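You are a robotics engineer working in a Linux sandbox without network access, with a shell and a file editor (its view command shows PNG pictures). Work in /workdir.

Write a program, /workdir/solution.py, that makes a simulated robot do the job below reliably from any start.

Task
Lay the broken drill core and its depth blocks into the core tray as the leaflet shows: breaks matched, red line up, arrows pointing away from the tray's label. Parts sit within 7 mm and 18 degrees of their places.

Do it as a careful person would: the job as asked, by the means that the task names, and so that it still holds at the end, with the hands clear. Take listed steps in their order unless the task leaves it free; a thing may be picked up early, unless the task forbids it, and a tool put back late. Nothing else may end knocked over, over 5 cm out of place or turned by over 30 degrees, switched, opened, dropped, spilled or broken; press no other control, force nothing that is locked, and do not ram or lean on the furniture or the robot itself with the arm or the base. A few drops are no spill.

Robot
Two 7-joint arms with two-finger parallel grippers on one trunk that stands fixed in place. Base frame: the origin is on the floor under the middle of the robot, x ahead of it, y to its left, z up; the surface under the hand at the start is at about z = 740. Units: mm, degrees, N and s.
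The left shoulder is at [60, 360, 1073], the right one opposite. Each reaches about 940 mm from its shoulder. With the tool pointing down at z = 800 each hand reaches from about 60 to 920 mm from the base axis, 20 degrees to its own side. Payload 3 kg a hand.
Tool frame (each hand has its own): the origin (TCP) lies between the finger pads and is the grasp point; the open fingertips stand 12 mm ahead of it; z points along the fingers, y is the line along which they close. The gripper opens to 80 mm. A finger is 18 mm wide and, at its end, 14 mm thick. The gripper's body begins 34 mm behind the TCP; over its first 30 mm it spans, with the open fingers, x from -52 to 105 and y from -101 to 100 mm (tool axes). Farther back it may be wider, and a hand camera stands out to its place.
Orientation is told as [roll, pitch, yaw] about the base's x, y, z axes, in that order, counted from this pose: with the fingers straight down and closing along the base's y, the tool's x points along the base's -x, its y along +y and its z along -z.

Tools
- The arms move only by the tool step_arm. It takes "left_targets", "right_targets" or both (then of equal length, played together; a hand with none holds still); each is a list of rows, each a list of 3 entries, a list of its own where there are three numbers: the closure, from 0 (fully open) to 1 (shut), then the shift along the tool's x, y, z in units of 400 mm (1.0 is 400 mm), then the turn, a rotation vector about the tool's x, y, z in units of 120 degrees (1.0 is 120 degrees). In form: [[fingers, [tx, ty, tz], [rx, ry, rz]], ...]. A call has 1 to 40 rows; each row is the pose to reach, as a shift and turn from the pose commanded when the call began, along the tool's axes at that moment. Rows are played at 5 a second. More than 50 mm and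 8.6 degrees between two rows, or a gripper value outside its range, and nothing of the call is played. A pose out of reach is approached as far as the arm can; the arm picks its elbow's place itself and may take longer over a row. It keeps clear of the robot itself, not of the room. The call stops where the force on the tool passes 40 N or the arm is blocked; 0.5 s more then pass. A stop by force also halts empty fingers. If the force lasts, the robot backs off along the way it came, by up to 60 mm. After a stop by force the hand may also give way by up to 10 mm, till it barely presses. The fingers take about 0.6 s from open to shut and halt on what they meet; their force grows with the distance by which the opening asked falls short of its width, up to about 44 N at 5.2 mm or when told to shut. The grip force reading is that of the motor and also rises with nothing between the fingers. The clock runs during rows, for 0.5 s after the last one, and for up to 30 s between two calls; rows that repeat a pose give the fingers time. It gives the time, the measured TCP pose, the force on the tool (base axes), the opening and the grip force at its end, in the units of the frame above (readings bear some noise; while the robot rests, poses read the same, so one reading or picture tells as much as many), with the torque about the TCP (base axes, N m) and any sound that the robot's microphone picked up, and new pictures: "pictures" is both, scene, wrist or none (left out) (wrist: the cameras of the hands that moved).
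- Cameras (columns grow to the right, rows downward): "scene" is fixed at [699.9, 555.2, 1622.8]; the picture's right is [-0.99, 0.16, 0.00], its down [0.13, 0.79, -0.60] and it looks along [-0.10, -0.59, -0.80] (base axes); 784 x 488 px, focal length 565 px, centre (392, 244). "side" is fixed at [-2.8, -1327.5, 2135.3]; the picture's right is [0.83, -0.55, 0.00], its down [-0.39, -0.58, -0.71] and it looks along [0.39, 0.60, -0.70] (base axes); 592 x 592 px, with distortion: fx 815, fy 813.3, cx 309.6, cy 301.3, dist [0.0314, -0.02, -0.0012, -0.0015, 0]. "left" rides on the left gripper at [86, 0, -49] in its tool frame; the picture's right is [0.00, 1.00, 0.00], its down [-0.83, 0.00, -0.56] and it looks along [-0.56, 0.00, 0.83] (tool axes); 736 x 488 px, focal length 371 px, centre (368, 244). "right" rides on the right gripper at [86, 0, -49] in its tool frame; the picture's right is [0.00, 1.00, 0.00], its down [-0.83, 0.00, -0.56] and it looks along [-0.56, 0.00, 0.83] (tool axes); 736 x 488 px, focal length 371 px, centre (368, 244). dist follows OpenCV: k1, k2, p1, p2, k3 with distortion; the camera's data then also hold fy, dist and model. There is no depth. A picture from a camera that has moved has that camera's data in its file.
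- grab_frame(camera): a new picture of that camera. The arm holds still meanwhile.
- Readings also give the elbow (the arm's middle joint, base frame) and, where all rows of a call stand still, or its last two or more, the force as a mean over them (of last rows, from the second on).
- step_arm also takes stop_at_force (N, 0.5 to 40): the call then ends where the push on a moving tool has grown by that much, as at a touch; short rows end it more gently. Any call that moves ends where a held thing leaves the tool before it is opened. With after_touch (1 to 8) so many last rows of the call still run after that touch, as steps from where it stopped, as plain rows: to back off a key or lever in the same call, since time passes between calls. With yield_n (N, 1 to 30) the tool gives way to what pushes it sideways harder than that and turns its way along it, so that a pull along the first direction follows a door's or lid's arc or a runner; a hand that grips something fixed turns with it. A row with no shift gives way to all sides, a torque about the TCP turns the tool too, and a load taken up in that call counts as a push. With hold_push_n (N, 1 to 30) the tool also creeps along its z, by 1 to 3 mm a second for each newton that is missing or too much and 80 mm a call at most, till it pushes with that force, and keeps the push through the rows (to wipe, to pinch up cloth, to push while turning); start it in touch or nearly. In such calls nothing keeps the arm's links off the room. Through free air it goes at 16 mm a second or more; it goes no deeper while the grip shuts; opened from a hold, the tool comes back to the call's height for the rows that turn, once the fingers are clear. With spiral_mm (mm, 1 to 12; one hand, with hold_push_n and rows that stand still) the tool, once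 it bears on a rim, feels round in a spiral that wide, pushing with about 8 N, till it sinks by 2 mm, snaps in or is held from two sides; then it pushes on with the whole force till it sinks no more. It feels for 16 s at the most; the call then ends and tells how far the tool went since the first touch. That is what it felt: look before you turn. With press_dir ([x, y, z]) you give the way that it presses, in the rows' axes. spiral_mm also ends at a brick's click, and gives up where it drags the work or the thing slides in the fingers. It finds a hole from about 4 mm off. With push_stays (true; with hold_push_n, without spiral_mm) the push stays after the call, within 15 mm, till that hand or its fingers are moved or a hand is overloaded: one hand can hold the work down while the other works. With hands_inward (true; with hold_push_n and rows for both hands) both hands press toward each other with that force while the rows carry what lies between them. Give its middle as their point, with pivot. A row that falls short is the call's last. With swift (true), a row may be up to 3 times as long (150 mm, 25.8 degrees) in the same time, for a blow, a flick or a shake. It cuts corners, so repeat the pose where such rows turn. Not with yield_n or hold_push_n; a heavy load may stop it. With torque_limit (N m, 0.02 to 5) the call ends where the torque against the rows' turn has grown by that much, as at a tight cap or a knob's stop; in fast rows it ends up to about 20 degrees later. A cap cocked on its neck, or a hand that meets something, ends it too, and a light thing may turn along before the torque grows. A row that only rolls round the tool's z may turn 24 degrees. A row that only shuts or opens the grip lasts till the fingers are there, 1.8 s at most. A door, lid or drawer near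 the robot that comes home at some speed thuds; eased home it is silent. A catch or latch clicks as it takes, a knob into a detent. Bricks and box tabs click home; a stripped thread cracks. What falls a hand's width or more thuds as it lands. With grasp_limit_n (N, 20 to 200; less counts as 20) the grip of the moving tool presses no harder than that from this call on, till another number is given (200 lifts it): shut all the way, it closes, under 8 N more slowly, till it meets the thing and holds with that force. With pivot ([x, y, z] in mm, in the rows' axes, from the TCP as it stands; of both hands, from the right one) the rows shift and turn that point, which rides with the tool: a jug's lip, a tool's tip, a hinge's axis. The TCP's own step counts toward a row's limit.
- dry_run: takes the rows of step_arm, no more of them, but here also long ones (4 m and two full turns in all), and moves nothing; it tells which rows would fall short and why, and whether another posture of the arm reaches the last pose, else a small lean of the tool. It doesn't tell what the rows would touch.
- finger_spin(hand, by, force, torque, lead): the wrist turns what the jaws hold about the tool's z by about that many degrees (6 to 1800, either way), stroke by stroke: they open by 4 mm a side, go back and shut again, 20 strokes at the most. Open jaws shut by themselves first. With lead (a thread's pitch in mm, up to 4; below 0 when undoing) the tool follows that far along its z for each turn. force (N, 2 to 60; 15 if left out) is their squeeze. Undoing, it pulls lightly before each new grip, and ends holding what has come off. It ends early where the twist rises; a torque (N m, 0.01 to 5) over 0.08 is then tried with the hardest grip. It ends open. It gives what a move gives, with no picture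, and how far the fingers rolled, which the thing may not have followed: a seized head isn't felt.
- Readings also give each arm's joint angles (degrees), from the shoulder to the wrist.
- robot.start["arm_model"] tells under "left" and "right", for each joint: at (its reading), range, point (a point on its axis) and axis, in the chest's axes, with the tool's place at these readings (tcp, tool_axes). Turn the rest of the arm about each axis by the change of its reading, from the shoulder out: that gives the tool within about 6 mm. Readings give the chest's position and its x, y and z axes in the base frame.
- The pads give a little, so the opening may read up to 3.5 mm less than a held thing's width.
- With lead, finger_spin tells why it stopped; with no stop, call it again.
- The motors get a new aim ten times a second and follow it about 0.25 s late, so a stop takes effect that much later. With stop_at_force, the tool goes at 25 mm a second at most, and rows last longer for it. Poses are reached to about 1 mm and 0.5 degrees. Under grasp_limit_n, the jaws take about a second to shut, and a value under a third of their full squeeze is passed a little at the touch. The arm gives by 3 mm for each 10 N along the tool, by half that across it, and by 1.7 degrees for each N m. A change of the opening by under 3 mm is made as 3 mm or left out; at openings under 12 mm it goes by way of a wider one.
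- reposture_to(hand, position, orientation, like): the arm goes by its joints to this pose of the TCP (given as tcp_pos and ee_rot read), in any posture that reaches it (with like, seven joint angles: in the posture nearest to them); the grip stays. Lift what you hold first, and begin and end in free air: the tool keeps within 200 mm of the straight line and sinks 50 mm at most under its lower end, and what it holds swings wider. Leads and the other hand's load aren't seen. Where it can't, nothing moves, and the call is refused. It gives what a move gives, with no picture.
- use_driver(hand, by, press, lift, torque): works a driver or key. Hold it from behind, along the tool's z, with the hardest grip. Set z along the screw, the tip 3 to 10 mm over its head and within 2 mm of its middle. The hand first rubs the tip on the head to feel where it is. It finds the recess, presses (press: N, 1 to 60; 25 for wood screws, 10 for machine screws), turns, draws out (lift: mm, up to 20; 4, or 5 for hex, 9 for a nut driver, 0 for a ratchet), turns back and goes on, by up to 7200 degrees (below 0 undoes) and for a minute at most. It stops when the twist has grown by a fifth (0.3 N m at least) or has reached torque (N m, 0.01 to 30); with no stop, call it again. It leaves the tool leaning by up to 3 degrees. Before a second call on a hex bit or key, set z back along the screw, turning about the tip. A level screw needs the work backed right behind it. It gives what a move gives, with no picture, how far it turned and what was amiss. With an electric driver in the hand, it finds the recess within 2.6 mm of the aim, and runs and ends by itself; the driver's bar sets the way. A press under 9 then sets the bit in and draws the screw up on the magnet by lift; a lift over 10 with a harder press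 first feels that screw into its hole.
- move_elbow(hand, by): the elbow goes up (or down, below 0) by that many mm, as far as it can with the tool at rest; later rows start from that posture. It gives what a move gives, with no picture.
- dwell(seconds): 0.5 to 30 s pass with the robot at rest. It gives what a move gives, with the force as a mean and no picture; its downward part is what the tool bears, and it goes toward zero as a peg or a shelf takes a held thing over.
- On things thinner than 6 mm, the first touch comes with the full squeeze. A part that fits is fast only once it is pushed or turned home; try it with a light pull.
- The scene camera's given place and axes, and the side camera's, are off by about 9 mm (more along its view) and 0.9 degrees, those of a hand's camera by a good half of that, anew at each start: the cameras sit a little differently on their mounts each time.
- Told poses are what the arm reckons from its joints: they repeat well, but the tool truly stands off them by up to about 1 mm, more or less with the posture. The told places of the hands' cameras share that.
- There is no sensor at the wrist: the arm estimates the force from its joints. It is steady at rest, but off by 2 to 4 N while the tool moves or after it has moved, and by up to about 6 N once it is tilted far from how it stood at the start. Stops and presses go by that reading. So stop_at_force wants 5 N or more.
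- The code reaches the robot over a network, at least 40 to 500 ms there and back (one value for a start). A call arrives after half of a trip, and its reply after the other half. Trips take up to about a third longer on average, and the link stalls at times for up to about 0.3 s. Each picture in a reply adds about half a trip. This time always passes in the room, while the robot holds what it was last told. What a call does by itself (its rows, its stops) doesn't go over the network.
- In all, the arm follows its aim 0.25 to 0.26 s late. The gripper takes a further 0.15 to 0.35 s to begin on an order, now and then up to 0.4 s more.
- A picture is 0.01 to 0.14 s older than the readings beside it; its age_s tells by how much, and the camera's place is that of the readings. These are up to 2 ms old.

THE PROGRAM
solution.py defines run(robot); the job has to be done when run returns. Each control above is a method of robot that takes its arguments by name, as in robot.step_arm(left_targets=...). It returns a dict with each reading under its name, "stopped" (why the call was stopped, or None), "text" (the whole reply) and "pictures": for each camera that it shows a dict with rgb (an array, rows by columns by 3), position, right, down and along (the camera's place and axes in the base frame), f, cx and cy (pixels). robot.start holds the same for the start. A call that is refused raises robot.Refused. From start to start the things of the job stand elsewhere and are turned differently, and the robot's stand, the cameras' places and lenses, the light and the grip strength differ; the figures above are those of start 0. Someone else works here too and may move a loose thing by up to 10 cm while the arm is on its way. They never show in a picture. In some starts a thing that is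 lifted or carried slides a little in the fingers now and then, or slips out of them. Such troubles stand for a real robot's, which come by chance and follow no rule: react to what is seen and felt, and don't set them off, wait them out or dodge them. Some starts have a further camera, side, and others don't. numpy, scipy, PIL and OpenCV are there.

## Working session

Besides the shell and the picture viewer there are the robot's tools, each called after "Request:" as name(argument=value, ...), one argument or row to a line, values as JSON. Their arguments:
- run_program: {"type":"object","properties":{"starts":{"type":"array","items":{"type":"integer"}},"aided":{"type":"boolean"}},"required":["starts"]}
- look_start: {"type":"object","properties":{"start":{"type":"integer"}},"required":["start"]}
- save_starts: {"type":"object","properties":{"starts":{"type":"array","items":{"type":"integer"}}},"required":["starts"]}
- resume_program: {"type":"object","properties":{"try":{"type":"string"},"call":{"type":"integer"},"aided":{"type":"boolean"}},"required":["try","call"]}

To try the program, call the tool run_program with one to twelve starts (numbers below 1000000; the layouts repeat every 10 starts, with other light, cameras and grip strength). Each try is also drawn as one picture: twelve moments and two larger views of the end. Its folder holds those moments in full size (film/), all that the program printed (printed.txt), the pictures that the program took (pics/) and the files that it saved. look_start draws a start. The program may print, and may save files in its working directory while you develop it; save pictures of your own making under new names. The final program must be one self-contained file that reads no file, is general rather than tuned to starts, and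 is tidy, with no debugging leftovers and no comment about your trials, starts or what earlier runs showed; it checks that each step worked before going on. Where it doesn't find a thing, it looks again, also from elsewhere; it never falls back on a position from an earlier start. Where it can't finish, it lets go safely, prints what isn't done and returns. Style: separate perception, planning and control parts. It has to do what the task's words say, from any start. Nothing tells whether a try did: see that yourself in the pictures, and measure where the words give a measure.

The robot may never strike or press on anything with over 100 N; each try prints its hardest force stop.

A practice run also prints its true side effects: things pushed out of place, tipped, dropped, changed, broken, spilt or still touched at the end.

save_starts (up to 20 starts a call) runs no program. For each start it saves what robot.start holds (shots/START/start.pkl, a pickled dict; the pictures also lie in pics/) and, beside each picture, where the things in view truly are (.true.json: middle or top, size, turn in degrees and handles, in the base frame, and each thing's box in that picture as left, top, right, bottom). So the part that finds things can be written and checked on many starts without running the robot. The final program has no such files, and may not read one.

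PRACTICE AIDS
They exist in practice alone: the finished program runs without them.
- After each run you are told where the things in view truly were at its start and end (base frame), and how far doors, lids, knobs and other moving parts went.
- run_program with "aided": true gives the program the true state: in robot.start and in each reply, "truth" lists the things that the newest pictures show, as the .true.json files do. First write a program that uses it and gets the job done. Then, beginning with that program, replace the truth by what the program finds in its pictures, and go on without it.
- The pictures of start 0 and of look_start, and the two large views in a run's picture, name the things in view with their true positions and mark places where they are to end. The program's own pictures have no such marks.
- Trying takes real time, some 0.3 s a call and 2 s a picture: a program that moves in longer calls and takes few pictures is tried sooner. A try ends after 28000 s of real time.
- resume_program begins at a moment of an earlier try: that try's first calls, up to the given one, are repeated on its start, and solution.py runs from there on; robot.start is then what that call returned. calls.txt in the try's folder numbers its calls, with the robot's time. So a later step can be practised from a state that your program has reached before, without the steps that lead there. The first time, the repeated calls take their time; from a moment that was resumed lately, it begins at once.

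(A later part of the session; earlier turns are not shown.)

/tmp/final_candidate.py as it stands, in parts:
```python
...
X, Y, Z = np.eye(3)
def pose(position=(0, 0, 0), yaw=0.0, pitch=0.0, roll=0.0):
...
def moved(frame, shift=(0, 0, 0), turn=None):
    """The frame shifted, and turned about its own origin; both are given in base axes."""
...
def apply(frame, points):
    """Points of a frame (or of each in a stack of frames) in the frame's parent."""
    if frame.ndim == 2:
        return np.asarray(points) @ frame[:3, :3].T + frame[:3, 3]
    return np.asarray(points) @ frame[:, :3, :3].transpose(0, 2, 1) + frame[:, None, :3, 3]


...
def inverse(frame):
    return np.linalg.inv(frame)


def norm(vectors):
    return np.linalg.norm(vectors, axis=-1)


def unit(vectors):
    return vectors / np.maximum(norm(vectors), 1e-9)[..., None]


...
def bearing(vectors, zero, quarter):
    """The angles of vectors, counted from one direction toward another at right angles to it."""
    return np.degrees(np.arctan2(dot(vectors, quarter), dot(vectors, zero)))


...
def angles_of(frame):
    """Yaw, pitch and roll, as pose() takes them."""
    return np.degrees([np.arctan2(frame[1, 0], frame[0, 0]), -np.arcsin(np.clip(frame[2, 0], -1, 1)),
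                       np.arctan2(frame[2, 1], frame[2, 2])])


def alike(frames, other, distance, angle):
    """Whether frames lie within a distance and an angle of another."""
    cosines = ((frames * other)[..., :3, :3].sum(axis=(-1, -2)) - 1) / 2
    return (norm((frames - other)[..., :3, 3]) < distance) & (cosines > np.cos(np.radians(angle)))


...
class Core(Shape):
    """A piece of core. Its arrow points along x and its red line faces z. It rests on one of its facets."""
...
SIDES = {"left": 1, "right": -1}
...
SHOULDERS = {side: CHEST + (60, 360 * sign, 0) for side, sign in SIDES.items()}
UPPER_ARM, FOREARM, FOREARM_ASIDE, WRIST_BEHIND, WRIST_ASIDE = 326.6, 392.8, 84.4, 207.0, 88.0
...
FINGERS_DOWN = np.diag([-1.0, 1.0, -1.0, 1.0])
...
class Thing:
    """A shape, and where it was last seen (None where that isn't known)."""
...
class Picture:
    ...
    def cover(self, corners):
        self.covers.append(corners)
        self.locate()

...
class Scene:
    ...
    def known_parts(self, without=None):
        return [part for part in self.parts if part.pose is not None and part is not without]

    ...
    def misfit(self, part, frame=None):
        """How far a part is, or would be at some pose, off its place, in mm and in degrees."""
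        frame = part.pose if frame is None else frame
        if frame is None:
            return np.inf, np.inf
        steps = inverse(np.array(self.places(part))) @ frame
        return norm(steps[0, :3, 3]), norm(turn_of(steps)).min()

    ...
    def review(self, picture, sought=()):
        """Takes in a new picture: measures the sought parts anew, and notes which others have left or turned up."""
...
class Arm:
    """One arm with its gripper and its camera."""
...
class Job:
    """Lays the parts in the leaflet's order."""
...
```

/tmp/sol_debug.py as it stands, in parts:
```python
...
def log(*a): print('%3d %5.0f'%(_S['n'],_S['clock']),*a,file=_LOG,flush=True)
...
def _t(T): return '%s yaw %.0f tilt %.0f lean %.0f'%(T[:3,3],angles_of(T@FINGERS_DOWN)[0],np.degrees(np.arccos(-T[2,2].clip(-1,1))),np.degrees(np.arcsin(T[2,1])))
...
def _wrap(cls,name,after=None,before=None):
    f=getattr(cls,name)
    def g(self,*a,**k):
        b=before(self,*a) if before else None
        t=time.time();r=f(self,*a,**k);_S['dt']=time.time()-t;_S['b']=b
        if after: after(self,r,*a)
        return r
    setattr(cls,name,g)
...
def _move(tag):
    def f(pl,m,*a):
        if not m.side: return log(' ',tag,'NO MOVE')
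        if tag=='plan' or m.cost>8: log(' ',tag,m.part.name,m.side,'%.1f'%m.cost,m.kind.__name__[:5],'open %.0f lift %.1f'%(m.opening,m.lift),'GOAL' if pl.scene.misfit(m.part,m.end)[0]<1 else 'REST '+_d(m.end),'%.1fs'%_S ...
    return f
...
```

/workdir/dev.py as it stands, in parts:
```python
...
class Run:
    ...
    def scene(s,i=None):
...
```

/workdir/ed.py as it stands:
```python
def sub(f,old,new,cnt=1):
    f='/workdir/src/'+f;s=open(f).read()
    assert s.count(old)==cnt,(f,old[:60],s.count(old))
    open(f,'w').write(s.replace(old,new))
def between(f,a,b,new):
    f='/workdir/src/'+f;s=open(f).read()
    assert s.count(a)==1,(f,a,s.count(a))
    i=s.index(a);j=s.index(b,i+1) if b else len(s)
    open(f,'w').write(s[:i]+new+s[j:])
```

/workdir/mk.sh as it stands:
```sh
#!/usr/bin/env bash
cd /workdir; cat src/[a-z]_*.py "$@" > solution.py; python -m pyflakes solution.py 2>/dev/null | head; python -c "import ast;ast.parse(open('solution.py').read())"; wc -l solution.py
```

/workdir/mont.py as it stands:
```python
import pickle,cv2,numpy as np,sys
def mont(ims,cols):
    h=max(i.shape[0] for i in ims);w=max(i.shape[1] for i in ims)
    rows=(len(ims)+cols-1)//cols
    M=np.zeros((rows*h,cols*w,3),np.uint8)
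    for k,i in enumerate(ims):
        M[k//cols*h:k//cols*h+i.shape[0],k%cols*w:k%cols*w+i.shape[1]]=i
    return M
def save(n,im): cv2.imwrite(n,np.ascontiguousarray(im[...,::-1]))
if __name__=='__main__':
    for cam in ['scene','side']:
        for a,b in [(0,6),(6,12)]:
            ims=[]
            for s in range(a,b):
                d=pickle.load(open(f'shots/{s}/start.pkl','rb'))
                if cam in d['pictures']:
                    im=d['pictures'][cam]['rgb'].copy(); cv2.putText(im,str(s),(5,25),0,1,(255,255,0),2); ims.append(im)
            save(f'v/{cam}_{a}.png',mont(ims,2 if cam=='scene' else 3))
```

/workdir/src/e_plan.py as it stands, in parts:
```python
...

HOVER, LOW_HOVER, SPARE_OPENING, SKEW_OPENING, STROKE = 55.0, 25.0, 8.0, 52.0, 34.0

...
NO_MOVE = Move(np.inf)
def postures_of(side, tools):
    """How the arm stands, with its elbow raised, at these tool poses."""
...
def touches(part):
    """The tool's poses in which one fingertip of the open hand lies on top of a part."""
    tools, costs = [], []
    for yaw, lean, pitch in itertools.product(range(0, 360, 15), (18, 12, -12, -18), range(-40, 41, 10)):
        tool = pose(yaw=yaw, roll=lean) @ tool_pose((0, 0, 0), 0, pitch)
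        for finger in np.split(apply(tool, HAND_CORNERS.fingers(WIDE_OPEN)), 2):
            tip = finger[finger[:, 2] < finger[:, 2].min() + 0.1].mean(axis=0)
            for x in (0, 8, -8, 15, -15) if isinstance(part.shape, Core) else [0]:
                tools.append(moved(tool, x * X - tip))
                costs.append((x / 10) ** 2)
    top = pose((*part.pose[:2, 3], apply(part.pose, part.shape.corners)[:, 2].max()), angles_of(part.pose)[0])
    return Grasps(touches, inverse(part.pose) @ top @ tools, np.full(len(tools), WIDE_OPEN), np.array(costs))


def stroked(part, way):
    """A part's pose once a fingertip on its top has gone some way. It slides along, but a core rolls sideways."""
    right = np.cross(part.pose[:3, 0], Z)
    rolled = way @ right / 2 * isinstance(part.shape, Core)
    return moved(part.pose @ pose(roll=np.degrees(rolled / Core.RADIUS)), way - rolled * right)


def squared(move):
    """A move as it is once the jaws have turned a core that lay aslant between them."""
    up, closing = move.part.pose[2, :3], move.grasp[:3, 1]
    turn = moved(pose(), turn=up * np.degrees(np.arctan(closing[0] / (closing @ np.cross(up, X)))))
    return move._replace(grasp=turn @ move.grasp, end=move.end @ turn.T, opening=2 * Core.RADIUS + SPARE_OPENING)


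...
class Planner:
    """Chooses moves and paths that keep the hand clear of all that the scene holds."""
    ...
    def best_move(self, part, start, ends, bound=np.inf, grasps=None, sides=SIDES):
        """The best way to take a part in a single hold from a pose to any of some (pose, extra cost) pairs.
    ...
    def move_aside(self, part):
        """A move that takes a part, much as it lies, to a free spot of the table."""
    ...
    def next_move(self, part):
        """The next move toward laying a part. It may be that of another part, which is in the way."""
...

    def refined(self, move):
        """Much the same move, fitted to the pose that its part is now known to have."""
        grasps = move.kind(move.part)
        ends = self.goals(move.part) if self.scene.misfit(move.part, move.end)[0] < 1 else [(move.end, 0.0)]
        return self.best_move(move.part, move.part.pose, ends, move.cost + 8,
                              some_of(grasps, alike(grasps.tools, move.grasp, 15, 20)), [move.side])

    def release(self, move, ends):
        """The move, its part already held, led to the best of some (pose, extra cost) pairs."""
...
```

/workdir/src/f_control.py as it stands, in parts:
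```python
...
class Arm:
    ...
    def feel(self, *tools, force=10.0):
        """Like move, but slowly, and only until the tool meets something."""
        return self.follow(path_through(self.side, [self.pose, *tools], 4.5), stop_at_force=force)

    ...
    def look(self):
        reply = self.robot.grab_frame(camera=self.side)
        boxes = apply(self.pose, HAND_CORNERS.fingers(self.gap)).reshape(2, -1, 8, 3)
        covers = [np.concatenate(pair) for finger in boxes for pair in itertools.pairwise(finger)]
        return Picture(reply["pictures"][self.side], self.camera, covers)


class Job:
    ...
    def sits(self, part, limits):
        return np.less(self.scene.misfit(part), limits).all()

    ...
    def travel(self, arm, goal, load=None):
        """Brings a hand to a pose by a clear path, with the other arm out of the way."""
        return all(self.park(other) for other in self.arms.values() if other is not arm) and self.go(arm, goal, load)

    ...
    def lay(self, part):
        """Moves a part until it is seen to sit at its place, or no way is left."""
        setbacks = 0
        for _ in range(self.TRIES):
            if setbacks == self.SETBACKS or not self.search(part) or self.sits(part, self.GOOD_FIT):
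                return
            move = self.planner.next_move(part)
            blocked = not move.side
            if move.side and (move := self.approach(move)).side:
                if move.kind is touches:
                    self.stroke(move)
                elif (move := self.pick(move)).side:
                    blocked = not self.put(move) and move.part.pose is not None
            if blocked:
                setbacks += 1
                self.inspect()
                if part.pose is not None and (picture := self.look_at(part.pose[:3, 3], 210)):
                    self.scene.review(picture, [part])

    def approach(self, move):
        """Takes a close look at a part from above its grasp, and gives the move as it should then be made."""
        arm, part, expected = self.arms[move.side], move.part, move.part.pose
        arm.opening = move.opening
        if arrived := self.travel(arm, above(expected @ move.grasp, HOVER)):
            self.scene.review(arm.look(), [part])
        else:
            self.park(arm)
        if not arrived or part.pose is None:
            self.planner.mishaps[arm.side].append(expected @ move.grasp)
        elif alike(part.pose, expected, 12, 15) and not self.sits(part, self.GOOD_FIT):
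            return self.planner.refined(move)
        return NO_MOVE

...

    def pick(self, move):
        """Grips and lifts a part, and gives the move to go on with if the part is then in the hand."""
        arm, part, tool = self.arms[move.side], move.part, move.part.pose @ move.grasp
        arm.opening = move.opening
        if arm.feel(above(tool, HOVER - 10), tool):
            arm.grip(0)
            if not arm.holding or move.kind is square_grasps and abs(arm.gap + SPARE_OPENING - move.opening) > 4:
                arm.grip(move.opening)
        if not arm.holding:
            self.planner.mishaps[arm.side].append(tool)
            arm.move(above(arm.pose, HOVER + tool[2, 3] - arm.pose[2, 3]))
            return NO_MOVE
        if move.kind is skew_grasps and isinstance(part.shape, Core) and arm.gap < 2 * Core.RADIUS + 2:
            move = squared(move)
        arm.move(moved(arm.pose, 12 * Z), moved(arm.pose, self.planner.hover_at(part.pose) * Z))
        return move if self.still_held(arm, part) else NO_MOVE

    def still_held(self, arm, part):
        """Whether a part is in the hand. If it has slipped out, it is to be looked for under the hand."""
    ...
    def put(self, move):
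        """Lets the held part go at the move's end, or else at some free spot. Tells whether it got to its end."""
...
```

```bash
cd /workdir && cp -r src src_bak7 && tail -2 runs/039_start91/calls.txt && cat ed.py && cat > e11.py <<'E'
from ed import *
sub('src/e_plan.py','''            for x in (0, 8, -8, 15, -15) if isinstance(part.shape, Core) else [0]:
''','''            for x in np.linspace(-1, 1, 7) * (part.shape.length / 2 - 8) if isinstance(part.shape, Core) else [0]:
''')
sub('src/e_plan.py','''def squared(move):
''','''def raking(side, part, rake):
    """A stroke by which a held core brings a far one nearer: its way, and (pose, cost) pairs for the rake to start in.

    The rake's far end rolls the part under it. A part that would only roll past the arm is first nudged round.
    """
    outward = unit((part.pose[:3, 3] - SHOULDERS[side]) * (1, 1, 0))
    along = part.pose[:3, 0] * (part.pose[:3, 0] @ outward)
    spot, way = part.pose[:3, 3] - along * (part.shape.length / 2 - 13), STROKE * unit(along - outward)
    if norm(along - outward) > 0.3:
        spot = spot - way / 4 + Core.RADIUS * Z
    else:
        spot, way = spot + 1.25 * way - 12 * Z, -way
    starts = []
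    for turn, (yaw, pitch) in itertools.product((0, 20, -20), ((0, 10), (180, -10))):
        start = pose(spot, bearing(outward, X, Y) + turn + yaw, pitch, angles_of(rake.pose)[2])
        tip = min(apply(start, rake.shape.corners), key=Z.dot)
        starts.append((moved(start, spot - tip), abs(turn) / 10))
    return way, starts


def squared(move):
''')
sub('src/e_plan.py','''    def refined(self, move):
''','''    def rake_for(self, part):
        """The move that takes up another core, a loose one if it can, and holds it out to a core beyond reach."""
        distance, side = min((norm(part.pose[:3, 3] - SHOULDERS[side]), side) for side in SIDES)
        best = NO_MOVE
        if isinstance(part.shape, Core) and distance > EASY_REACH and abs(part.pose[2, 0]) < 0.05:
            for rake in (other for other in self.scene.known_parts(part) if isinstance(other.shape, Core)):
                extra = self.REGRASP * (self.scene.misfit(rake)[0] < 12)
                starts = [(start, cost + extra) for start, cost in raking(side, part, rake)[1]]
                move = self.best_move(rake, rake.pose, starts, best.cost, sides=[side])
                best = move if move.side else best
        return best

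    def refined(self, move):
''')
sub('src/e_plan.py','HOVER, LOW_HOVER, SPARE_OPENING, SKEW_OPENING, STROKE = 55.0, 25.0, 8.0, 52.0, 34.0','HOVER, LOW_HOVER, SPARE_OPENING, SKEW_OPENING, STROKE, EASY_REACH = 55.0, 25.0, 8.0, 52.0, 34.0, 915.0')
sub('src/f_control.py','''            if move.side and (move := self.approach(move)).side:
                if move.kind is touches:''','''            if blocked:
                self.rake_in(part)
            elif (move := self.approach(move)).side and not self.sits(part, self.GOOD_FIT):
                if move.kind is touches:''')
sub('src/f_control.py','''        elif alike(part.pose, expected, 12, 15) and not self.sits(part, self.GOOD_FIT):''','''        elif alike(part.pose, expected, 12, 15):''')
sub('src/f_control.py','''    def pick(self, move):
''','''    def rake_in(self, part):
        """Draws a core that lies beyond reach nearer with another core, which is then put back."""
        move = self.planner.rake_for(part)
        if not (move.side and (move := self.approach(move)).side):
            return
        arm, rake = self.arms[move.side], Thing(move.part.shape, move.part.pose)
        if not self.pick(move).side:
            return
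        load, tool = apply(inverse(move.grasp), rake.shape.skin), move.end @ move.grasp
        for press in np.arange(3, 9, 0.5):
            self.travel(arm, tool @ pose(-110 * Z), load)
            picture = arm.look()
            picture.cover(apply(arm.pose, 1.1 * load))
            self.scene.review(picture, [part])
            if not self.still_held(arm, move.part):
                return
            if part.pose is None or norm(part.pose[:3, 3] - SHOULDERS[arm.side]) < EASY_REACH:
                break
            way, starts = raking(arm.side, part, rake)
            if not (ready := self.planner.release(move, starts)).side:
                break
            start = moved(ready.end @ move.grasp, -press * Z)
            if not self.travel(arm, moved(start, HOVER * Z), load):
                break
            arm.feel(start, moved(start, way), force=20.0)
            tool, part.pose = arm.pose, stroked(part, way)
        if self.still_held(arm, move.part):
            self.put(move._replace(end=rake.pose))

    def pick(self, move):
''')
E
python e11.py; cat > t62.py <<'E'
from dev import *
R=Run('039');i=len(R.looks)-1;S=R.scene(i);P=Planner(S);p=S.parts[3]
t=time.time();print(P.next_move(p)[:1],time.time()-t)
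t=time.time();m=P.rake_for(p);print(m.cost,m.part.name,m.side,m.grasp[:3,3],m.end[:3,3],angles_of(m.end),time.time()-t)
T=m.end@m.grasp;print(T[:3,3],angles_of(T@FINGERS_DOWN),UPPER_ARM+FOREARM-norm(postures_of('left',T[None]).wrists-SHOULDERS['left']))
T0=m.part.pose@m.grasp;print(T0[:3,3],angles_of(T0@FINGERS_DOWN))
print(raking('left',p,m.part)[0])
E
python t62.py
```

```text
220 530.1 s grab_frame
221 530.8 s grab_frame
def sub(f,old,new,cnt=1):
    f='/workdir/src/'+f;s=open(f).read()
    assert s.count(old)==cnt,(f,old[:60],s.count(old))
    open(f,'w').write(s.replace(old,new))
def between(f,a,b,new):
    f='/workdir/src/'+f;s=open(f).read()
    assert s.count(a)==1,(f,a,s.count(a))
    i=s.index(a);j=s.index(b,i+1) if b else len(s)
    open(f,'w').write(s[:i]+new+s[j:])
(inf,) 0.8967468738555908Traceback (most recent call last):
  File "/workdir/e11.py", line 2, in <module>
    sub('src/e_plan.py','''            for x in (0, 8, -8, 15, -15) if isinstance(part.shape, Core) else [0]:
    ~~~^^^^^^^^^^^^^^^^^^^^^^^^^^^^^^^^^^^^^^^^^^^^^^^^^^^^^^^^^^^^^^^^^^^^^^^^^^^^^^^^^^^^^^^^^^^^^^^^^^^^^^
    ''','''            for x in np.linspace(-1, 1, 7) * (part.shape.length / 2 - 8) if isinstance(part.shape, Core) else [0]:
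    ^^^^^^^^^^^^^^^^^^^^^^^^^^^^^^^^^^^^^^^^^^^^^^^^^^^^^^^^^^^^^^^^^^^^^^^^^^^^^^^^^^^^^^^^^^^^^^^^^^^^^^^^^^^^^^^^^^^^^^^^^
    ''')
    ^^^^
  File "/workdir/ed.py", line 2, in sub
    f='/workdir/src/'+f;s=open(f).read()
                          ~~~~^^^
FileNotFoundError: [Errno 2] No such file or directory: '/workdir/src/src/e_plan.py'
Traceback (most recent call last):
  File "/workdir/t62.py", line 4, in <module>
    t=time.time();m=P.rake_for(p);print(m.cost,m.part.name,m.side,m.grasp[:3,3],m.end[:3,3],angles_of(m.end),time.time()-t)
                    ^^^^^^^^^^
AttributeError: 'Planner' object has no attribute 'rake_for'
```

```bash
cd /workdir && sed -i "s#'src/#'#" e11.py && python e11.py && python t62.py; awk 'length>120' src/[a-z]_*.py
```

```text
(inf,) 0.9213089942932129
14.729765241784404 long marl piece left [24.    0.   12.18] [950.82 297.77 801.53] [175.25 -10.    -1.52] 1.9756231307983398
[929.35 299.23 817.68] [174.12  29.99  -1.73] [17.32]
[692.29 298.98 778.65] [-91.35  40.    -1.98]
[-19.99 -27.51  -0.02]
```

```bash
cd /workdir && cat > src/only.py <<'E'

_undone=Job.undone
Job.undone=lambda s:[p for p in _undone(s) if p.name in('short sandstone piece',)]
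_wrap(Arm,'feel',lambda a,r,*t:a.pose[0,3]>850 and log('   feel',_t(a.pose),'aim',[x[:3,3] for x in t],'F',np.array(_S['last'][a.side+'_wrist_force'])))
_wrap(Planner,'rake_for',_move('plan'))
E
python mkres.py 039 78 src/only.py
```

```text
2103 solution.py
```

Request:
resume_program(
  try="039_start91",
  call=221,
)

```text
start 91: the program ran to its end; ended at 970 s after 165 calls; force stops 1, the hardest at 40 N; side effects: none; picture: runs/040_start91/film.png
truly, at the start (base frame, mm): yellow depth block middle [581.0, -92.0, 760.0], turned -27.0 degrees; short laterite piece middle [682.0, -300.0, 766.0], turned -90.0 degrees; long laterite piece middle [905.0, 194.0, 758.0], turned 165.0 degrees; short sandstone piece middle [919.0, 297.0, 758.0], turned 98.0 degrees; long sandstone piece middle [588.0, -395.0, 758.0], turned 87.0 degrees; green depth block middle [600.0, 8.0, 760.0], turned -39.0 degrees; long marl piece middle [692.0, 319.0, 766.0], turned -90.0 degrees; short marl piece middle [818.0, -439.0, 766.0], turned -90.0 degrees; long limestone piece middle [618.0, -528.0, 758.0], turned -16.0 degrees; short limestone piece middle [604.0, 266.0, 758.0], turned -61.0 degrees; red depth block middle [593.0, -254.0, 760.0], turned 81.0 degrees; short basalt piece middle [926.0, -366.0, 758.0], turned 81.0 degrees; long basalt piece middle [760.0, 204.0, 766.0], turned -90.0 degrees; short granite piece middle [689.0, 435.0, 758.0], turned -160.0 degrees; long granite piece middle [818.0, -305.0, 766.0], turned -90.0 degrees; white depth block middle [601.0, 103.0, 760.0], turned -24.0 degrees
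truly, at the end (base frame, mm): yellow depth block middle [822.0, 83.0, 765.0], turned 90.0 degrees; short laterite piece middle [823.0, 39.0, 763.0], turned -90.0 degrees; long laterite piece middle [823.0, -26.0, 763.0], turned -89.0 degrees; short sandstone piece middle [823.0, -98.0, 763.0], turned -90.0 degrees; long sandstone piece middle [588.0, -395.0, 758.0], turned 87.0 degrees; green depth block middle [600.0, 8.0, 760.0], turned -39.0 degrees; long marl piece middle [694.0, 313.0, 766.0], turned -91.0 degrees; short marl piece middle [818.0, -439.0, 766.0], turned -90.0 degrees; long limestone piece middle [618.0, -528.0, 758.0], turned -16.0 degrees; short limestone piece middle [604.0, 266.0, 758.0], turned -61.0 degrees; red depth block middle [593.0, -254.0, 760.0], turned 81.0 degrees; short basalt piece middle [926.0, -366.0, 758.0], turned 81.0 degrees; long basalt piece middle [761.0, 204.0, 766.0], turned -91.0 degrees; short granite piece middle [689.0, 435.0, 758.0], turned -160.0 degrees; long granite piece middle [818.0, -305.0, 766.0], turned -90.0 degrees; white depth block middle [601.0, 103.0, 760.0], turned -24.0 degrees
The long marl piece slipped out of the hand.
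Done: all parts are seen within inf mm and inf degrees of their places.
```

```bash
cd /workdir && grep -v "SEARCHED\|tray True" runs/040_start91/log.txt | sed 's/  */ /g;s/ piece//' | cut -c1-175 | head -90
```

```text
 0 0 LAY short sandstone [991.9 282.5 758.5][ 144. -0. -109.6]
 0 0 plan NO MOVE
 0 0 plan long marl left 14.7 squar open 44 lift 0.0 REST [950.8 297.8 801.5][175.2 -10. -1.5] 1.9s
 2 539 measure long marl [691.9 324.7 766.5][-90. 0. -2.] scores [8.3 8.4 8.9]
 2 539 refined long marl left 14.7 squar open 44 lift 0.0 REST [950.8 297.8 801.5][175.2 -10. -1.5] 0.0s
 4 545 grip l 0 gap 35.6 [692.5 301. 778.1] yaw -91 tilt 40 lean -2 F [ 0.4 -2.6 1.1]
 6 549 ! stopped in row 6 (left hand): the held thing left the tool; the commanded pose is now the []
 7 551 short left [702.6 300.7 913.1] yaw -97 tilt 38 lean -3 aim [874.3 301.6 912.9] yaw 174 tilt 30 lean -1 q [ 27. 34. -15. 97. -32. 63. -64.]
 8 551 measure short sandstone None scores [0. 0. 0.]
 8 551 LOST short sandstone None 
 8 551 INSPECT
 18 578 measure yellow depth block PLACE [ 1.2 1. -0.1][-0.9 -0. 0.1] scores [6.9 6.9 8.7]
 18 578 measure short laterite PLACE [-0.2 1.5 -0.1][-0.1 0. 2.3] scores [ 8.4 8.4 10.5]
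 18 578 measure long laterite PLACE [-1.7 1.3 -0.1][0.5 0. 3.6] scores [8. 7.8 9.7]
 21 584 FOUND short sandstone [991.8 282.4 758.5][ 143.9 -0. -110.1] 
 21 584 plan NO MOVE
 21 584 plan long basalt left 15.1 squar open 44 lift 0.0 REST [953.4 300.7 800.9][-4.8 10. 1.2] 0.1s
 23 591 measure long basalt [761.9 205. 768.5][-91.2 -0.3 -0.3] scores [7.3 7.2 7.7 7.2 3.7 7.8 7.3 3.9 7.2 3.8 9. 4.7 3.7 1.1 9. ]
 23 591 refined long basalt left 10.1 squar open 44 lift 0.0 REST [953.4 300.7 800.9][-4.8 10. 1.2] 0.0s
 25 598 grip l 0 gap 36.0 [762.4 229.5 778.6] yaw 89 tilt 41 lean 0 F [0.8 0. 1.9]
 31 613 measure short sandstone [992.6 283.3 758.5][ 142.6 -0. -107. ] scores [8.6 8.8 7.8 6.1 5.9 5.5 6.1 5.4 6.1 4.9 8.7 7.8]
 33 622 feel [913.5 273.7 812.3] yaw 175 tilt 30 lean 0 aim [array([934.1, 300.6, 812. ]), array([913.4, 273.6, 812. ])] F [ 0.7 -0.9 1. ]
 35 625 measure short sandstone [982.7 267.9 758.5][ 143.1 -0. -159.5] scores [10.2 10. 9. ]
 37 633 feel [903.8 260. 811.2] yaw 174 tilt 30 lean 0 aim [array([924. , 286.2, 811.5]), array([903.6, 259. , 811.5])] F [-0.3 -1.3 -0.6]
 39 636 measure short sandstone [975.6 258.9 758.5][142.9 0. 163.5] scores [9.6 9.6 8.6]
 41 645 feel [896.1 251.6 810.5] yaw 174 tilt 30 lean 0 aim [array([916.9, 277.9, 811. ]), array([896.4, 250.8, 811. ])] F [ 0.3 -1.1 -1.4]
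 43 648 measure short sandstone [968.8 250. 758.5][142.8 -0. 124.8] scores [10.5 10.4 9.3]
 45 657 feel [889. 242.7 810.6] yaw 173 tilt 30 lean 0 aim [array([910.2, 269.6, 810.5]), array([889.6, 242.5, 810.5])] F [-0.4 -1.8 -1. ]
 47 660 measure short sandstone [958.1 235.9 758.5][143.2 0. 72. ] scores [9. 9.1 8.2]
 49 668 feel [878.4 230.3 809.9] yaw 172 tilt 30 lean 0 aim [array([899.4, 256.6, 810. ]), array([879. , 229.4, 810. ])] F [ 0.3 -0.5 0.7]
 51 671 measure short sandstone [947.8 222.2 758.5][142.8 -0. 19.1] scores [10.1 10.1 10.1]
 53 680 feel [868.6 217. 810.4] yaw 171 tilt 30 lean 0 aim [array([889.3, 243.8, 809.5]), array([868.8, 216.7, 809.5])] F [ 0.3 -0.7 -0.3]
 55 683 measure short sandstone [931.4 199.3 758.5][142.1 0. -75. ] scores [1.5 0. 5.6 4.4 6.1]
 57 692 feel [852.3 196.1 809.4] yaw 170 tilt 30 lean 0 aim [array([873.3, 222.6, 809. ]), array([852.4, 195.8, 809. ])] F [-0.6 -0.6 0.5]
 59 694 measure short sandstone [920.8 186. 758.5][ 142.8 -0. -124.6] scores [9.2 8.8 7.8]
 63 706 measure short sandstone [910.6 171.9 758.5][ 143.2 -0. -178.7] scores [9.9 9.9 8.8]
 67 718 measure short sandstone [927.6 195.3 758.5][143.6 -0. -91.4] scores [0. 0. 6.6 5.1 6.6 6.6 5. 4.2 4. 5.3 4. 4. 1.5 2.3 2.3 3.5 1.6 0.9 1.8 2.6 0.6 0.9 1. 1.3 0.5 1. 0.
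 71 731 measure short sandstone [917.2 181.5 758.5][ 143.2 -0. -141.3] scores [8.7 8.7 7.7 5.5 5. 3.5 3.8 5.9 6.6 8.5 8.8 7.8]
 75 743 measure short sandstone [910.6 172.4 758.5][ 143.7 0.1 -178.8] scores [7.2 9.5 8.5]
 81 765 hold [ 0.1 -0.3 2.8][ 0. -7.9 -0. ] 
 81 765 LOST short sandstone None 
 83 772 grip l 44 gap 43.9 [762.7 227.5 779.7] yaw 89 tilt 32 lean 0 F [ 0.8 -0.8 0.9]
 85 774 measure long basalt [761.4 205.5 766.5][-91.1 0. -1.5] scores [7.5 7.5 7.7 7.5 3.8 7.8 7.5 3.6 7.4 3.8 7.4 2.8 7.5 0.8 7.7]
 85 774 INSPECT
 97 805 measure yellow depth block PLACE [ 0.2 1.1 -0.1][-3.5 -0. 0.1] scores [7.2 7.2 9. ]
 97 805 measure short laterite PLACE [-0. 0.7 -0.1][-0.1 0. 0.2] scores [ 8.6 9. 11.3]
 97 805 measure long laterite PLACE [-1.9 1.1 -0.1][0.6 0.1 3.1] scores [ 8. 8. 10.]
 97 805 FOUND short sandstone [930.3 198.5 758.5][144.9 0. -72. ] 
 99 809 measure short sandstone [929.7 200.1 758.5][144.9 -0. -72.4] scores [9.5 9.5 9.5]
 99 809 plan short sandstone left 52.3 skew_ open 61 lift 0.0 REST [604. -84. 758.5][180. -0. -72.] 0.9s
103 820 measure short sandstone [930.4 200.7 758.5][144. -0. -73.1] scores [8.4 8.4 7.5 8.4 5.9 7.5]
103 820 refined short sandstone left 14.9 skew_ open 62 lift 0.0 REST [604. -84. 758.5][180. -0. -72.] 0.6s
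104 826 feel [922.5 203.4 762.1] yaw 166 tilt 35 lean -0 aim [array([922.7, 202.6, 807.5]), array([922.7, 202.6, 762.5])] F [ 0.6 -0.8 2.2]
105 828 grip l 0 gap 36.0 [922.5 203.5 761.8] yaw 166 tilt 35 lean -0 F [ 0.6 -1. 2.1]
114 849 grip l 44 gap 43.9 [595.8 -87.1 762.7] yaw -157 tilt 34 lean 1 F [0.5 0.2 1.5]
116 851 measure short sandstone [607. -81.6 758.5][-157.3 -0. -72.3] scores [8. 8. 8.]
116 851 plan short sandstone left 17.5 touch open 80 lift 0.0 REST [595.9 -55. 758.5][-157.3 -0. -72.3] 0.2s
118 854 measure short sandstone [607.3 -82. 758.5][-158.2 0. -73.2] scores [7.8 7.8 7.8 7.8 3.8 7.8]
121 864 ! stopped in row 11 (left hand): the force on the tool passed its limit at 40 N (the reading []
122 866 short left [ 628.9 -101.4 798.8] yaw -143 tilt 11 lean 11 aim [627.9 -99.2 795.7] yaw -143 tilt 12 lean 12 q [ 30. 49. 10. 90. -9. 31. -100.]
124 868 measure short sandstone [605.1 -76.6 758.4][-157.7 0. -55.4] scores [0.3 0. 8. 3.7 8. ]
124 868 plan short sandstone left 17.5 touch open 80 lift 0.0 REST [594.1 -49.8 758.4][-157.7 0. -55.4] 0.1s
126 871 measure short sandstone [605. -77. 758.4][-158.1 0. -54.7] scores [9.2 9.4 9.4]
130 882 short left [ 614.7 -101.2 797.8] yaw -158 tilt 11 lean 11 aim [ 614.6 -101.4 793.9] yaw -158 tilt 12 lean 12 q [ 25. 49. 16. 92. -12. 31. -114.]
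132 886 short left [610.3 -90.5 846.2] yaw -158 tilt 12 lean 12 aim [610.8 -91.4 851.8] yaw -158 tilt 11 lean 11 q [ 23. 42. 17. 97. -9. 33. -116.]
133 886 measure short sandstone [608.1 -82.4 758.5][-157.1 0. -73. ] scores [0. 0. 8.6 2.9 8.6]
133 886 plan short sandstone left 17.5 touch open 80 lift 0.0 REST [596.9 -55.8 758.5][-157.1 0. -73. ] 0.1s
135 892 measure short sandstone [606. -81.9 758.5][-158.2 -0. -69.4] scores [7.8 8. 7.1 4.3 3. 3.6 7.9 3.6 3.3 4. 3.9 7.1]
137 899 short left [ 589.4 -137.1 799.3] yaw -23 tilt 11 lean -11 aim [ 589.2 -136.5 795.6] yaw -23 tilt 12 lean -12 q [45. 50. -4. 84. 20. 43. 5.]
141 908 short left [583. -94.3 846. ] yaw -23 tilt 12 lean -12 aim [581.8 -97.3 852.6] yaw -23 tilt 11 lean -11 q [42. 40. -4. 95. 20. 43. 2.]
142 908 measure short sandstone [600.9 -66.8 758.4][-157.6 0. -17.8] scores [9.5 9.4 9.4]
142 908 plan short sandstone right 3.9 squar open 44 lift 3.5 GOAL 0.1s
147 922 measure short sandstone [601.3 -67.4 758.5][-157.2 -0. -17.8] scores [9.4 9.4 9.4]
149 928 grip r 0 gap 35.6 [601.9 -68.8 767.8] yaw 23 tilt 9 lean 9 F [-1.2 -0.3 2.7]
152 934 hold [0.6 0.2 0.8][ 0.2 -0.2 -0.4] 
154 941 grip r 44 gap 43.6 [821.9 -95.6 775.7] yaw 90 tilt 8 lean -8 F [-1.1 0.7 1. ]
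156 943 measure short sandstone PLACE [-1.3 0.1 -0.1][-0.1 0. 0.1] scores [ 8.6 8.6 10.8]
156 943 INSPECT
158 949 measure short sandstone PLACE [-1.8 -0.1 -0.1][-0.5 0. 0.1] scores [ 9.4 9.4 11.7]
163 963 measure yellow depth block PLACE [ 0.2 1.1 -0.1][-3.3 -0. 0.1] scores [7.4 7.3 9.2]
163 963 measure short laterite PLACE [-0.1 1.1 -0.1][-0.1 0. 1.3] scores [ 8.2 8.2 10.3]
163 963 measure long laterite PLACE [-1.7 -0.8 -0.1][ 1. 0. -2.6] scores [7.8 7.6 9.6]
165 970 END real 504s cpu 20s 280 MB worst seen [inf inf] max q5 49.6
```

```bash
cd /workdir && cat > e12.py <<'E'
from ed import *
between('f_control.py','    def rake_in(self, part):','    def pick(self, move):','''    def rake_in(self, part):
        """Draws a core that lies beyond reach nearer with another core, which is then put back."""
        move = self.planner.rake_for(part)
        if not (move.side and (move := self.approach(move)).side):
            return
        arm, rake = self.arms[move.side], Thing(move.part.shape, move.part.pose)
        if not self.pick(move).side:
            return
        load, tool = apply(inverse(move.grasp), rake.shape.skin), move.end @ move.grasp
        for press in np.arange(3, 9, 0.5):
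            if not self.travel(arm, tool @ pose(-2 * HOVER * Z), load):
                break
            picture = arm.look()
            picture.cover(apply(arm.pose @ inverse(move.grasp), 1.1 * rake.shape.corners))
            self.scene.review(picture, [part])
            if not arm.holding or part.pose is None or self.planner.move_aside(part).side:
                break
            way, starts = raking(arm.side, part, rake)
            ready = self.planner.release(move, starts)
            if not (ready.side and self.travel(arm, moved(ready.end @ move.grasp, HOVER * Z), load)):
                break
            start = moved(ready.end @ move.grasp, -press * Z)
            arm.feel(start, moved(start, way), force=20.0)
            tool, part.pose = arm.pose, stroked(part, way)
        if self.still_held(arm, move.part):
            self.put(move._replace(end=rake.pose))

''')
sub('e_plan.py','HOVER, LOW_HOVER, SPARE_OPENING, SKEW_OPENING, STROKE, EASY_REACH = 55.0, 25.0, 8.0, 52.0, 34.0, 915.0','HOVER, LOW_HOVER, SPARE_OPENING, SKEW_OPENING, STROKE, SURE_REACH = 55.0, 25.0, 8.0, 52.0, 34.0, 900.0')
sub('e_plan.py','distance > EASY_REACH','distance > SURE_REACH')
E
python e12.py; sed -i "s/'short sandstone piece'/'short laterite piece'/" src/only.py; ./mk.sh src/debug.py src/only.py; sed -n '126,132p' runs/019_start33/calls.txt
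```

```text
2082 solution.py
126 278.6 s step_arm
127 278.7 s grab_frame
128 283.4 s step_arm
129 284.7 s step_arm
130 284.8 s grab_frame
131 289.2 s step_arm
132 289.2 s grab_frame
```

Request:
resume_program(
  try="019_start33",
  call=130,
)

```text
start 33: the program ran to its end; ended at 781 s after 239 calls; force stops 0; side effects: none; picture: runs/041_start33/film.png
truly, at the start (base frame, mm): yellow depth block middle [588.0, -174.0, 760.0], turned 167.0 degrees; short laterite piece middle [905.0, -544.0, 758.0], turned -172.0 degrees; long laterite piece middle [749.0, 337.0, 758.0], turned 142.0 degrees; short sandstone piece middle [635.0, -16.0, 758.0], turned -107.0 degrees; long sandstone piece middle [750.0, -519.0, 766.0], turned -90.0 degrees; green depth block middle [607.0, 122.0, 760.0], turned 31.0 degrees; long marl piece middle [682.0, 221.0, 766.0], turned -90.0 degrees; short marl piece middle [818.0, -539.0, 766.0], turned -90.0 degrees; long limestone piece middle [666.0, -654.0, 758.0], turned -28.0 degrees; short limestone piece middle [601.0, 245.0, 758.0], turned 179.0 degrees; red depth block middle [622.0, -286.0, 760.0], turned 164.0 degrees; short basalt piece middle [750.0, -397.0, 766.0], turned -90.0 degrees; long basalt piece middle [750.0, 106.0, 766.0], turned -90.0 degrees; short granite piece middle [915.0, 209.0, 758.0], turned -78.0 degrees; long granite piece middle [607.0, -423.0, 758.0], turned 71.0 degrees; white depth block middle [593.0, -100.0, 760.0], turned 134.0 degrees
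truly, at the end (base frame, mm): yellow depth block middle [824.0, -17.0, 765.0], turned 91.0 degrees; short laterite piece middle [1002.0, -550.0, 758.0], turned -167.0 degrees; long laterite piece middle [749.0, 337.0, 758.0], turned 142.0 degrees; short sandstone piece middle [635.0, -16.0, 758.0], turned -107.0 degrees; long sandstone piece middle [750.0, -519.0, 766.0], turned -90.0 degrees; green depth block middle [607.0, 122.0, 760.0], turned 31.0 degrees; long marl piece middle [682.0, 221.0, 766.0], turned -90.0 degrees; short marl piece middle [818.0, -539.0, 766.0], turned -90.0 degrees; long limestone piece middle [666.0, -654.0, 758.0], turned -28.0 degrees; short limestone piece middle [601.0, 245.0, 758.0], turned 179.0 degrees; red depth block middle [622.0, -286.0, 760.0], turned 164.0 degrees; short basalt piece middle [750.0, -397.0, 766.0], turned -90.0 degrees; long basalt piece middle [750.0, 106.0, 766.0], turned -90.0 degrees; short granite piece middle [915.0, 209.0, 758.0], turned -78.0 degrees; long granite piece middle [608.0, -422.0, 758.0], turned 72.0 degrees; white depth block middle [593.0, -100.0, 760.0], turned 134.0 degrees
Not done: the short laterite piece is not at its place in the tray.
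```

```bash
cd /workdir && grep -v "SEARCHED\|tray True\|INSPECT\|yellow" runs/041_start33/log.txt | sed 's/  */ /g;s/ piece//' | cut -c1-175 | head -40; python - <<'E'
from dev import *
R=Run('041');print([l['n'] for l in R.looks][20:45])
E
```

```text
 61 379 survey True [ 764.8 -158.7 739.7][-90. 0. 0.1] 2 racks, leaflet [ 0. 108.8 -0.1] missing ['short marl'] 156s
 63 412 FOUND short marl [ 818. -539.4 765.7][-89.9 0. -0.2] 
 63 412 LAY short laterite [ 998.1 -530.3 757.7][-171. -0. -0.6]
 63 412 plan NO MOVE
 63 412 plan long granite right 12.8 squar open 44 lift 0.0 REST [ 951.2 -534.9 800.1][-10.3 10. 0.6] 2.0s
 65 421 measure long granite [ 607.4 -420. 757.7][71.3 0. 1.1] scores [9.8 9.8 9.8]
 65 421 refined long granite right 12.8 squar open 44 lift 0.0 REST [ 951.2 -534.9 800.1][-10.3 10. 0.6] 0.0s
 67 426 grip r 0 gap 36.0 [ 599.2 -441.9 767.9] yaw -105 tilt 50 lean 4 F [0.4 0. 1.1]
 72 440 measure short laterite [ 999.2 -530.7 757.7][-170.9 -0. -0.5] scores [9.8 9.9 9.9]
 74 448 feel [ 926.1 -496.7 811.2] yaw 173 tilt 40 lean 3 aim [array([ 930.8, -531.1, 810.9]), array([ 925.4, -497.5, 810.9])] F [ 1. 0.6 -2.7]
 76 450 measure short laterite [1001.5 -548.7 757.7][-170.7 -0.1 -66.7] scores [0. 0. 6.7 6.2 6.1 5.4 7.4 7.2 7.2 8.2 7.4]
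 76 450 release long granite right 62.0 squar open 44 lift 0.0 REST [ 959. -541.7 800.1][-31.3 10. 1.1] 0.0s
 79 460 feel [ 935.5 -496.8 809.8] yaw 152 tilt 40 lean 3 aim [array([ 940.6, -529.8, 810.4]), array([ 935.1, -496.2, 810.3])] F [ 0.4 0.9 -3. ]
 81 464 measure short laterite [ 999.4 -536.4 757.7][-171.1 -0. -19.2] scores [1.8 5.3 5.3 9.5 6. 9.5]
 84 474 feel [ 925. -503. 810.5] yaw 173 tilt 40 lean 4 aim [array([ 931. , -536.4, 809.9]), array([ 925.8, -502.8, 809.9])] F [ 0.6 0.9 -1.2]
 86 477 measure short laterite [ 999.6 -536.3 757.7][-171.1 -0. -19. ] scores [0.2 0. 9.5 5.1 9.5]
 89 487 feel [ 926.3 -502.7 809.4] yaw 173 tilt 40 lean 3 aim [array([ 931.2, -536.2, 809.4]), array([ 926. , -502.6, 809.4])] F [-0.9 1.7 -1.8]
 91 489 measure short laterite [ 999.5 -536.4 757.7][-171.1 -0. -19.1] scores [0.2 0. 9.6 6.2 9.6]
 94 500 feel [ 925.1 -502.5 809. ] yaw 173 tilt 40 lean 4 aim [array([ 931.1, -536.3, 808.9]), array([ 925.8, -502.7, 808.9])] F [ 0.2 0.2 -2.1]
 96 502 measure short laterite [ 999.3 -536.3 757.7][-171.1 -0. -18.9] scores [0.3 0. 9.5 6.3 9.5]
 99 512 feel [ 925.6 -502.8 808.8] yaw 173 tilt 40 lean 3 aim [array([ 930.9, -536.2, 808.4]), array([ 925.6, -502.6, 808.4])] F [ 1.3 -0.2 -1.7]
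101 515 measure short laterite [ 999.8 -536.2 757.7][-171.2 -0. -18.9] scores [0.2 0. 9.6 5.8 9.6]
104 525 feel [ 926.6 -503. 807.7] yaw 172 tilt 40 lean 3 aim [array([ 931.4, -536.2, 807.9]), array([ 926.1, -502.6, 807.9])] F [ 0.6 0.9 -3. ]
106 528 measure short laterite [ 998. -525. 757.7][-171. -0. 17.8] scores [1.7 5.6 5.6 9.3 5.8 9.3]
109 537 feel [ 923.5 -491.7 807.9] yaw 174 tilt 40 lean 4 aim [array([ 929.5, -525.6, 807.4]), array([ 924.1, -492.1, 807.4])] F [ 0.4 2.2 -1.7]
111 539 measure short laterite [ 998. -525. 757.7][-171.1 -0. 17.7] scores [ 0.2 0. 10. 5.6 10. ]
114 548 feel [ 924.3 -491.5 807.3] yaw 173 tilt 40 lean 4 aim [array([ 929.4, -525.6, 806.9]), array([ 924.1, -492. , 806.9])] F [ 0.4 2.4 -2. ]
116 551 measure short laterite [ 998.4 -525.1 757.7][-171.1 -0. 17.7] scores [ 0.2 0. 10. 5.2 10. ]
119 561 feel [ 924.6 -492.5 806.1] yaw 173 tilt 40 lean 3 aim [array([ 929.8, -525.7, 806.4]), array([ 924.5, -492.1, 806.4])] F [ 0.5 1.8 -2.6]
121 563 measure short laterite [ 996.1 -514.1 757.7][-171.2 -0. 54. ] scores [1.8 9.1 9.1]
124 573 feel [ 922.6 -481.8 805.6] yaw 174 tilt 40 lean 3 aim [array([ 927.4, -515.3, 805.9]), array([ 922.2, -481.7, 805.8])] F [ 0.2 1.3 -1.3]
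126 576 measure short laterite [ 993.6 -496.9 757.7][-171.3 0. 109.6] scores [9.5 9.5 8.4]
126 576 release long granite right 62.0 squar open 44 lift 0.0 REST [ 938.9 -464.5 770.1][11.7 10. 1.1] 0.0s
132 599 feel [ 921.5 -501.7 775.1] yaw -165 tilt 40 lean 3 aim [array([ 917.3, -468.3, 775.4]), array([ 922.5, -501.9, 775.4])] F [ 0.2 1.3 -3.2]
135 607 hold [-1.6 0.2 3.7][-0.3 -4.7 -2.6] 
138 614 grip r 44 gap 43.8 [ 601.4 -440.2 768.6] yaw -107 tilt 45 lean 1 F [1.5 0.1 0.5]
141 616 measure long granite [ 608.5 -418.7 757.7][71.7 0. 0.3] scores [10.8 10.8 10.8]
147 628 measure short laterite [1005.5 -548.5 757.7][-167.3 -0. -57.4] scores [0. 0. 7.9 7.1 6.5 6.1 5.8 6.5 7.1 8.6 7.9]
147 628 plan NO MOVE
147 628 plan NO MOVE
[55, 57, 59, 63, 65, 72, 76, 81, 86, 91, 96, 101, 106, 111, 116, 121, 126, 135, 141, 143, 145, 147, 149, 151, 154]
```

```bash
cd /workdir && sed -n '200,204p' runs/041_start33/calls.txt && cat > src/raketest.py <<'E'

def run(robot):
    np.set_printoptions(precision=1,suppress=True,linewidth=200)
    arm=Arm(robot,'right');arm.opening=0;R0=arm.pose.copy()
    def true():
        o=robot.grab_frame(camera='scene');T=o['truth'];T=T['things'] if isinstance(T,dict) else T
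        t=[t for t in T if t['name']=='short laterite piece']
        if not t:
            o=robot.grab_frame(camera='right');T=o['truth'];T=T['things'] if isinstance(T,dict) else T
            t=[t for t in T if t['name']=='short laterite piece']
        g=[t for t in T if t['name']=='long granite piece']
        return (np.array(t[0]['centre'],float) if t else np.full(3,np.nan)),o['right_wrist_force'],g and (g[0]['centre'],g[0].get('tilt'))
    def at(p): T=R0.copy();T[:3,3]=p;return T
    n=np.array([-5.4,33.6,0])/34
    for p0,p1 in ((3,3),(5,9),(8,12)):
        c=true()[0];s=c+np.array([930.8-999.2,-531.1+530.7,0]);s[2]=813.9
        print('stroke',p0,p1,c)
        arm.move(at(s+30*Z));arm.feel(at(s-p0*Z),force=20)
        for k in np.linspace(0,1,6):
            arm.feel(at(s+34*k*n-(p0+(p1-p0)*k)*Z),force=20);c1,F,g=true()
            print('  %.0f'%(34*k),'z %.1f'%(arm.pose[2,3]-s[2]),'moved %.1f'%((c1-c)@n),F,g)
        arm.move(moved(arm.pose,10*Z),arm.pose@pose(-110*Z));print('  after %.1f'%((true()[0]-c)@n))
E
./mk.sh src/raketest.py
```

```text
200 436.0 s step_arm
201 439.9 s step_arm
202 440.0 s grab_frame
203 442.7 s step_arm
204 447.8 s step_arm
2020 solution.py
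```

Request:
resume_program(
  try="041_start33",
  call=202,
  aided=true,
)

```text
start 33: the program crashed; ended at 440 s after 1 calls; force stops 0; side effects: cr piece11 is still touched; picture: runs/042_start33/film.png
truly, at the start (base frame, mm): yellow depth block middle [588.0, -174.0, 760.0], turned 167.0 degrees; short laterite piece middle [905.0, -544.0, 758.0], turned -172.0 degrees; long laterite piece middle [749.0, 337.0, 758.0], turned 142.0 degrees; short sandstone piece middle [635.0, -16.0, 758.0], turned -107.0 degrees; long sandstone piece middle [750.0, -519.0, 766.0], turned -90.0 degrees; green depth block middle [607.0, 122.0, 760.0], turned 31.0 degrees; long marl piece middle [682.0, 221.0, 766.0], turned -90.0 degrees; short marl piece middle [818.0, -539.0, 766.0], turned -90.0 degrees; long limestone piece middle [666.0, -654.0, 758.0], turned -28.0 degrees; short limestone piece middle [601.0, 245.0, 758.0], turned 179.0 degrees; red depth block middle [622.0, -286.0, 760.0], turned 164.0 degrees; short basalt piece middle [750.0, -397.0, 766.0], turned -90.0 degrees; long basalt piece middle [750.0, 106.0, 766.0], turned -90.0 degrees; short granite piece middle [915.0, 209.0, 758.0], turned -78.0 degrees; long granite piece middle [607.0, -423.0, 758.0], turned 71.0 degrees; white depth block middle [593.0, -100.0, 760.0], turned 134.0 degrees
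truly, at the end (base frame, mm): yellow depth block middle [824.0, -17.0, 765.0], turned 91.0 degrees; short laterite piece middle [996.0, -532.0, 758.0], turned -171.0 degrees; long laterite piece middle [749.0, 337.0, 758.0], turned 142.0 degrees; short sandstone piece middle [635.0, -16.0, 758.0], turned -107.0 degrees; long sandstone piece middle [750.0, -519.0, 766.0], turned -90.0 degrees; green depth block middle [607.0, 122.0, 760.0], turned 31.0 degrees; long marl piece middle [682.0, 221.0, 766.0], turned -90.0 degrees; short marl piece middle [818.0, -539.0, 766.0], turned -90.0 degrees; long limestone piece middle [666.0, -654.0, 758.0], turned -28.0 degrees; short limestone piece middle [601.0, 245.0, 758.0], turned 179.0 degrees; red depth block middle [622.0, -286.0, 760.0], turned 164.0 degrees; short basalt piece middle [750.0, -397.0, 766.0], turned -90.0 degrees; long basalt piece middle [750.0, 106.0, 766.0], turned -90.0 degrees; short granite piece middle [915.0, 209.0, 758.0], turned -78.0 degrees; long granite piece middle [879.0, -518.0, 884.0], turned -11.0 degrees; white depth block middle [593.0, -100.0, 760.0], turned 134.0 degrees
Traceback (most recent call last):
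  File "solution.py", line 2014, in run
    c=true()[0];s=c+np.array([930.8-999.2,-531.1+530.7,0]);s[2]=813.9
      ~~~~^^
  File "solution.py", line 2010, in true
    return (np.array(t[0]['centre'],float) if t else np.full(3,np.nan)),o['right_wrist_force'],g and (g[0]['centre'],g[0].get('tilt'))
                                                                        ~^^^^^^^^^^^^^^^^^^^^^
KeyError: 'right_wrist_force'
```

```bash
cd /workdir && sed -i "s/,o\['right_wrist_force'\],g and/,robot.dwell(seconds=.5)['right_wrist_force'],g and/" src/raketest.py && ./mk.sh src/raketest.py
```

```text
2020 solution.py
```

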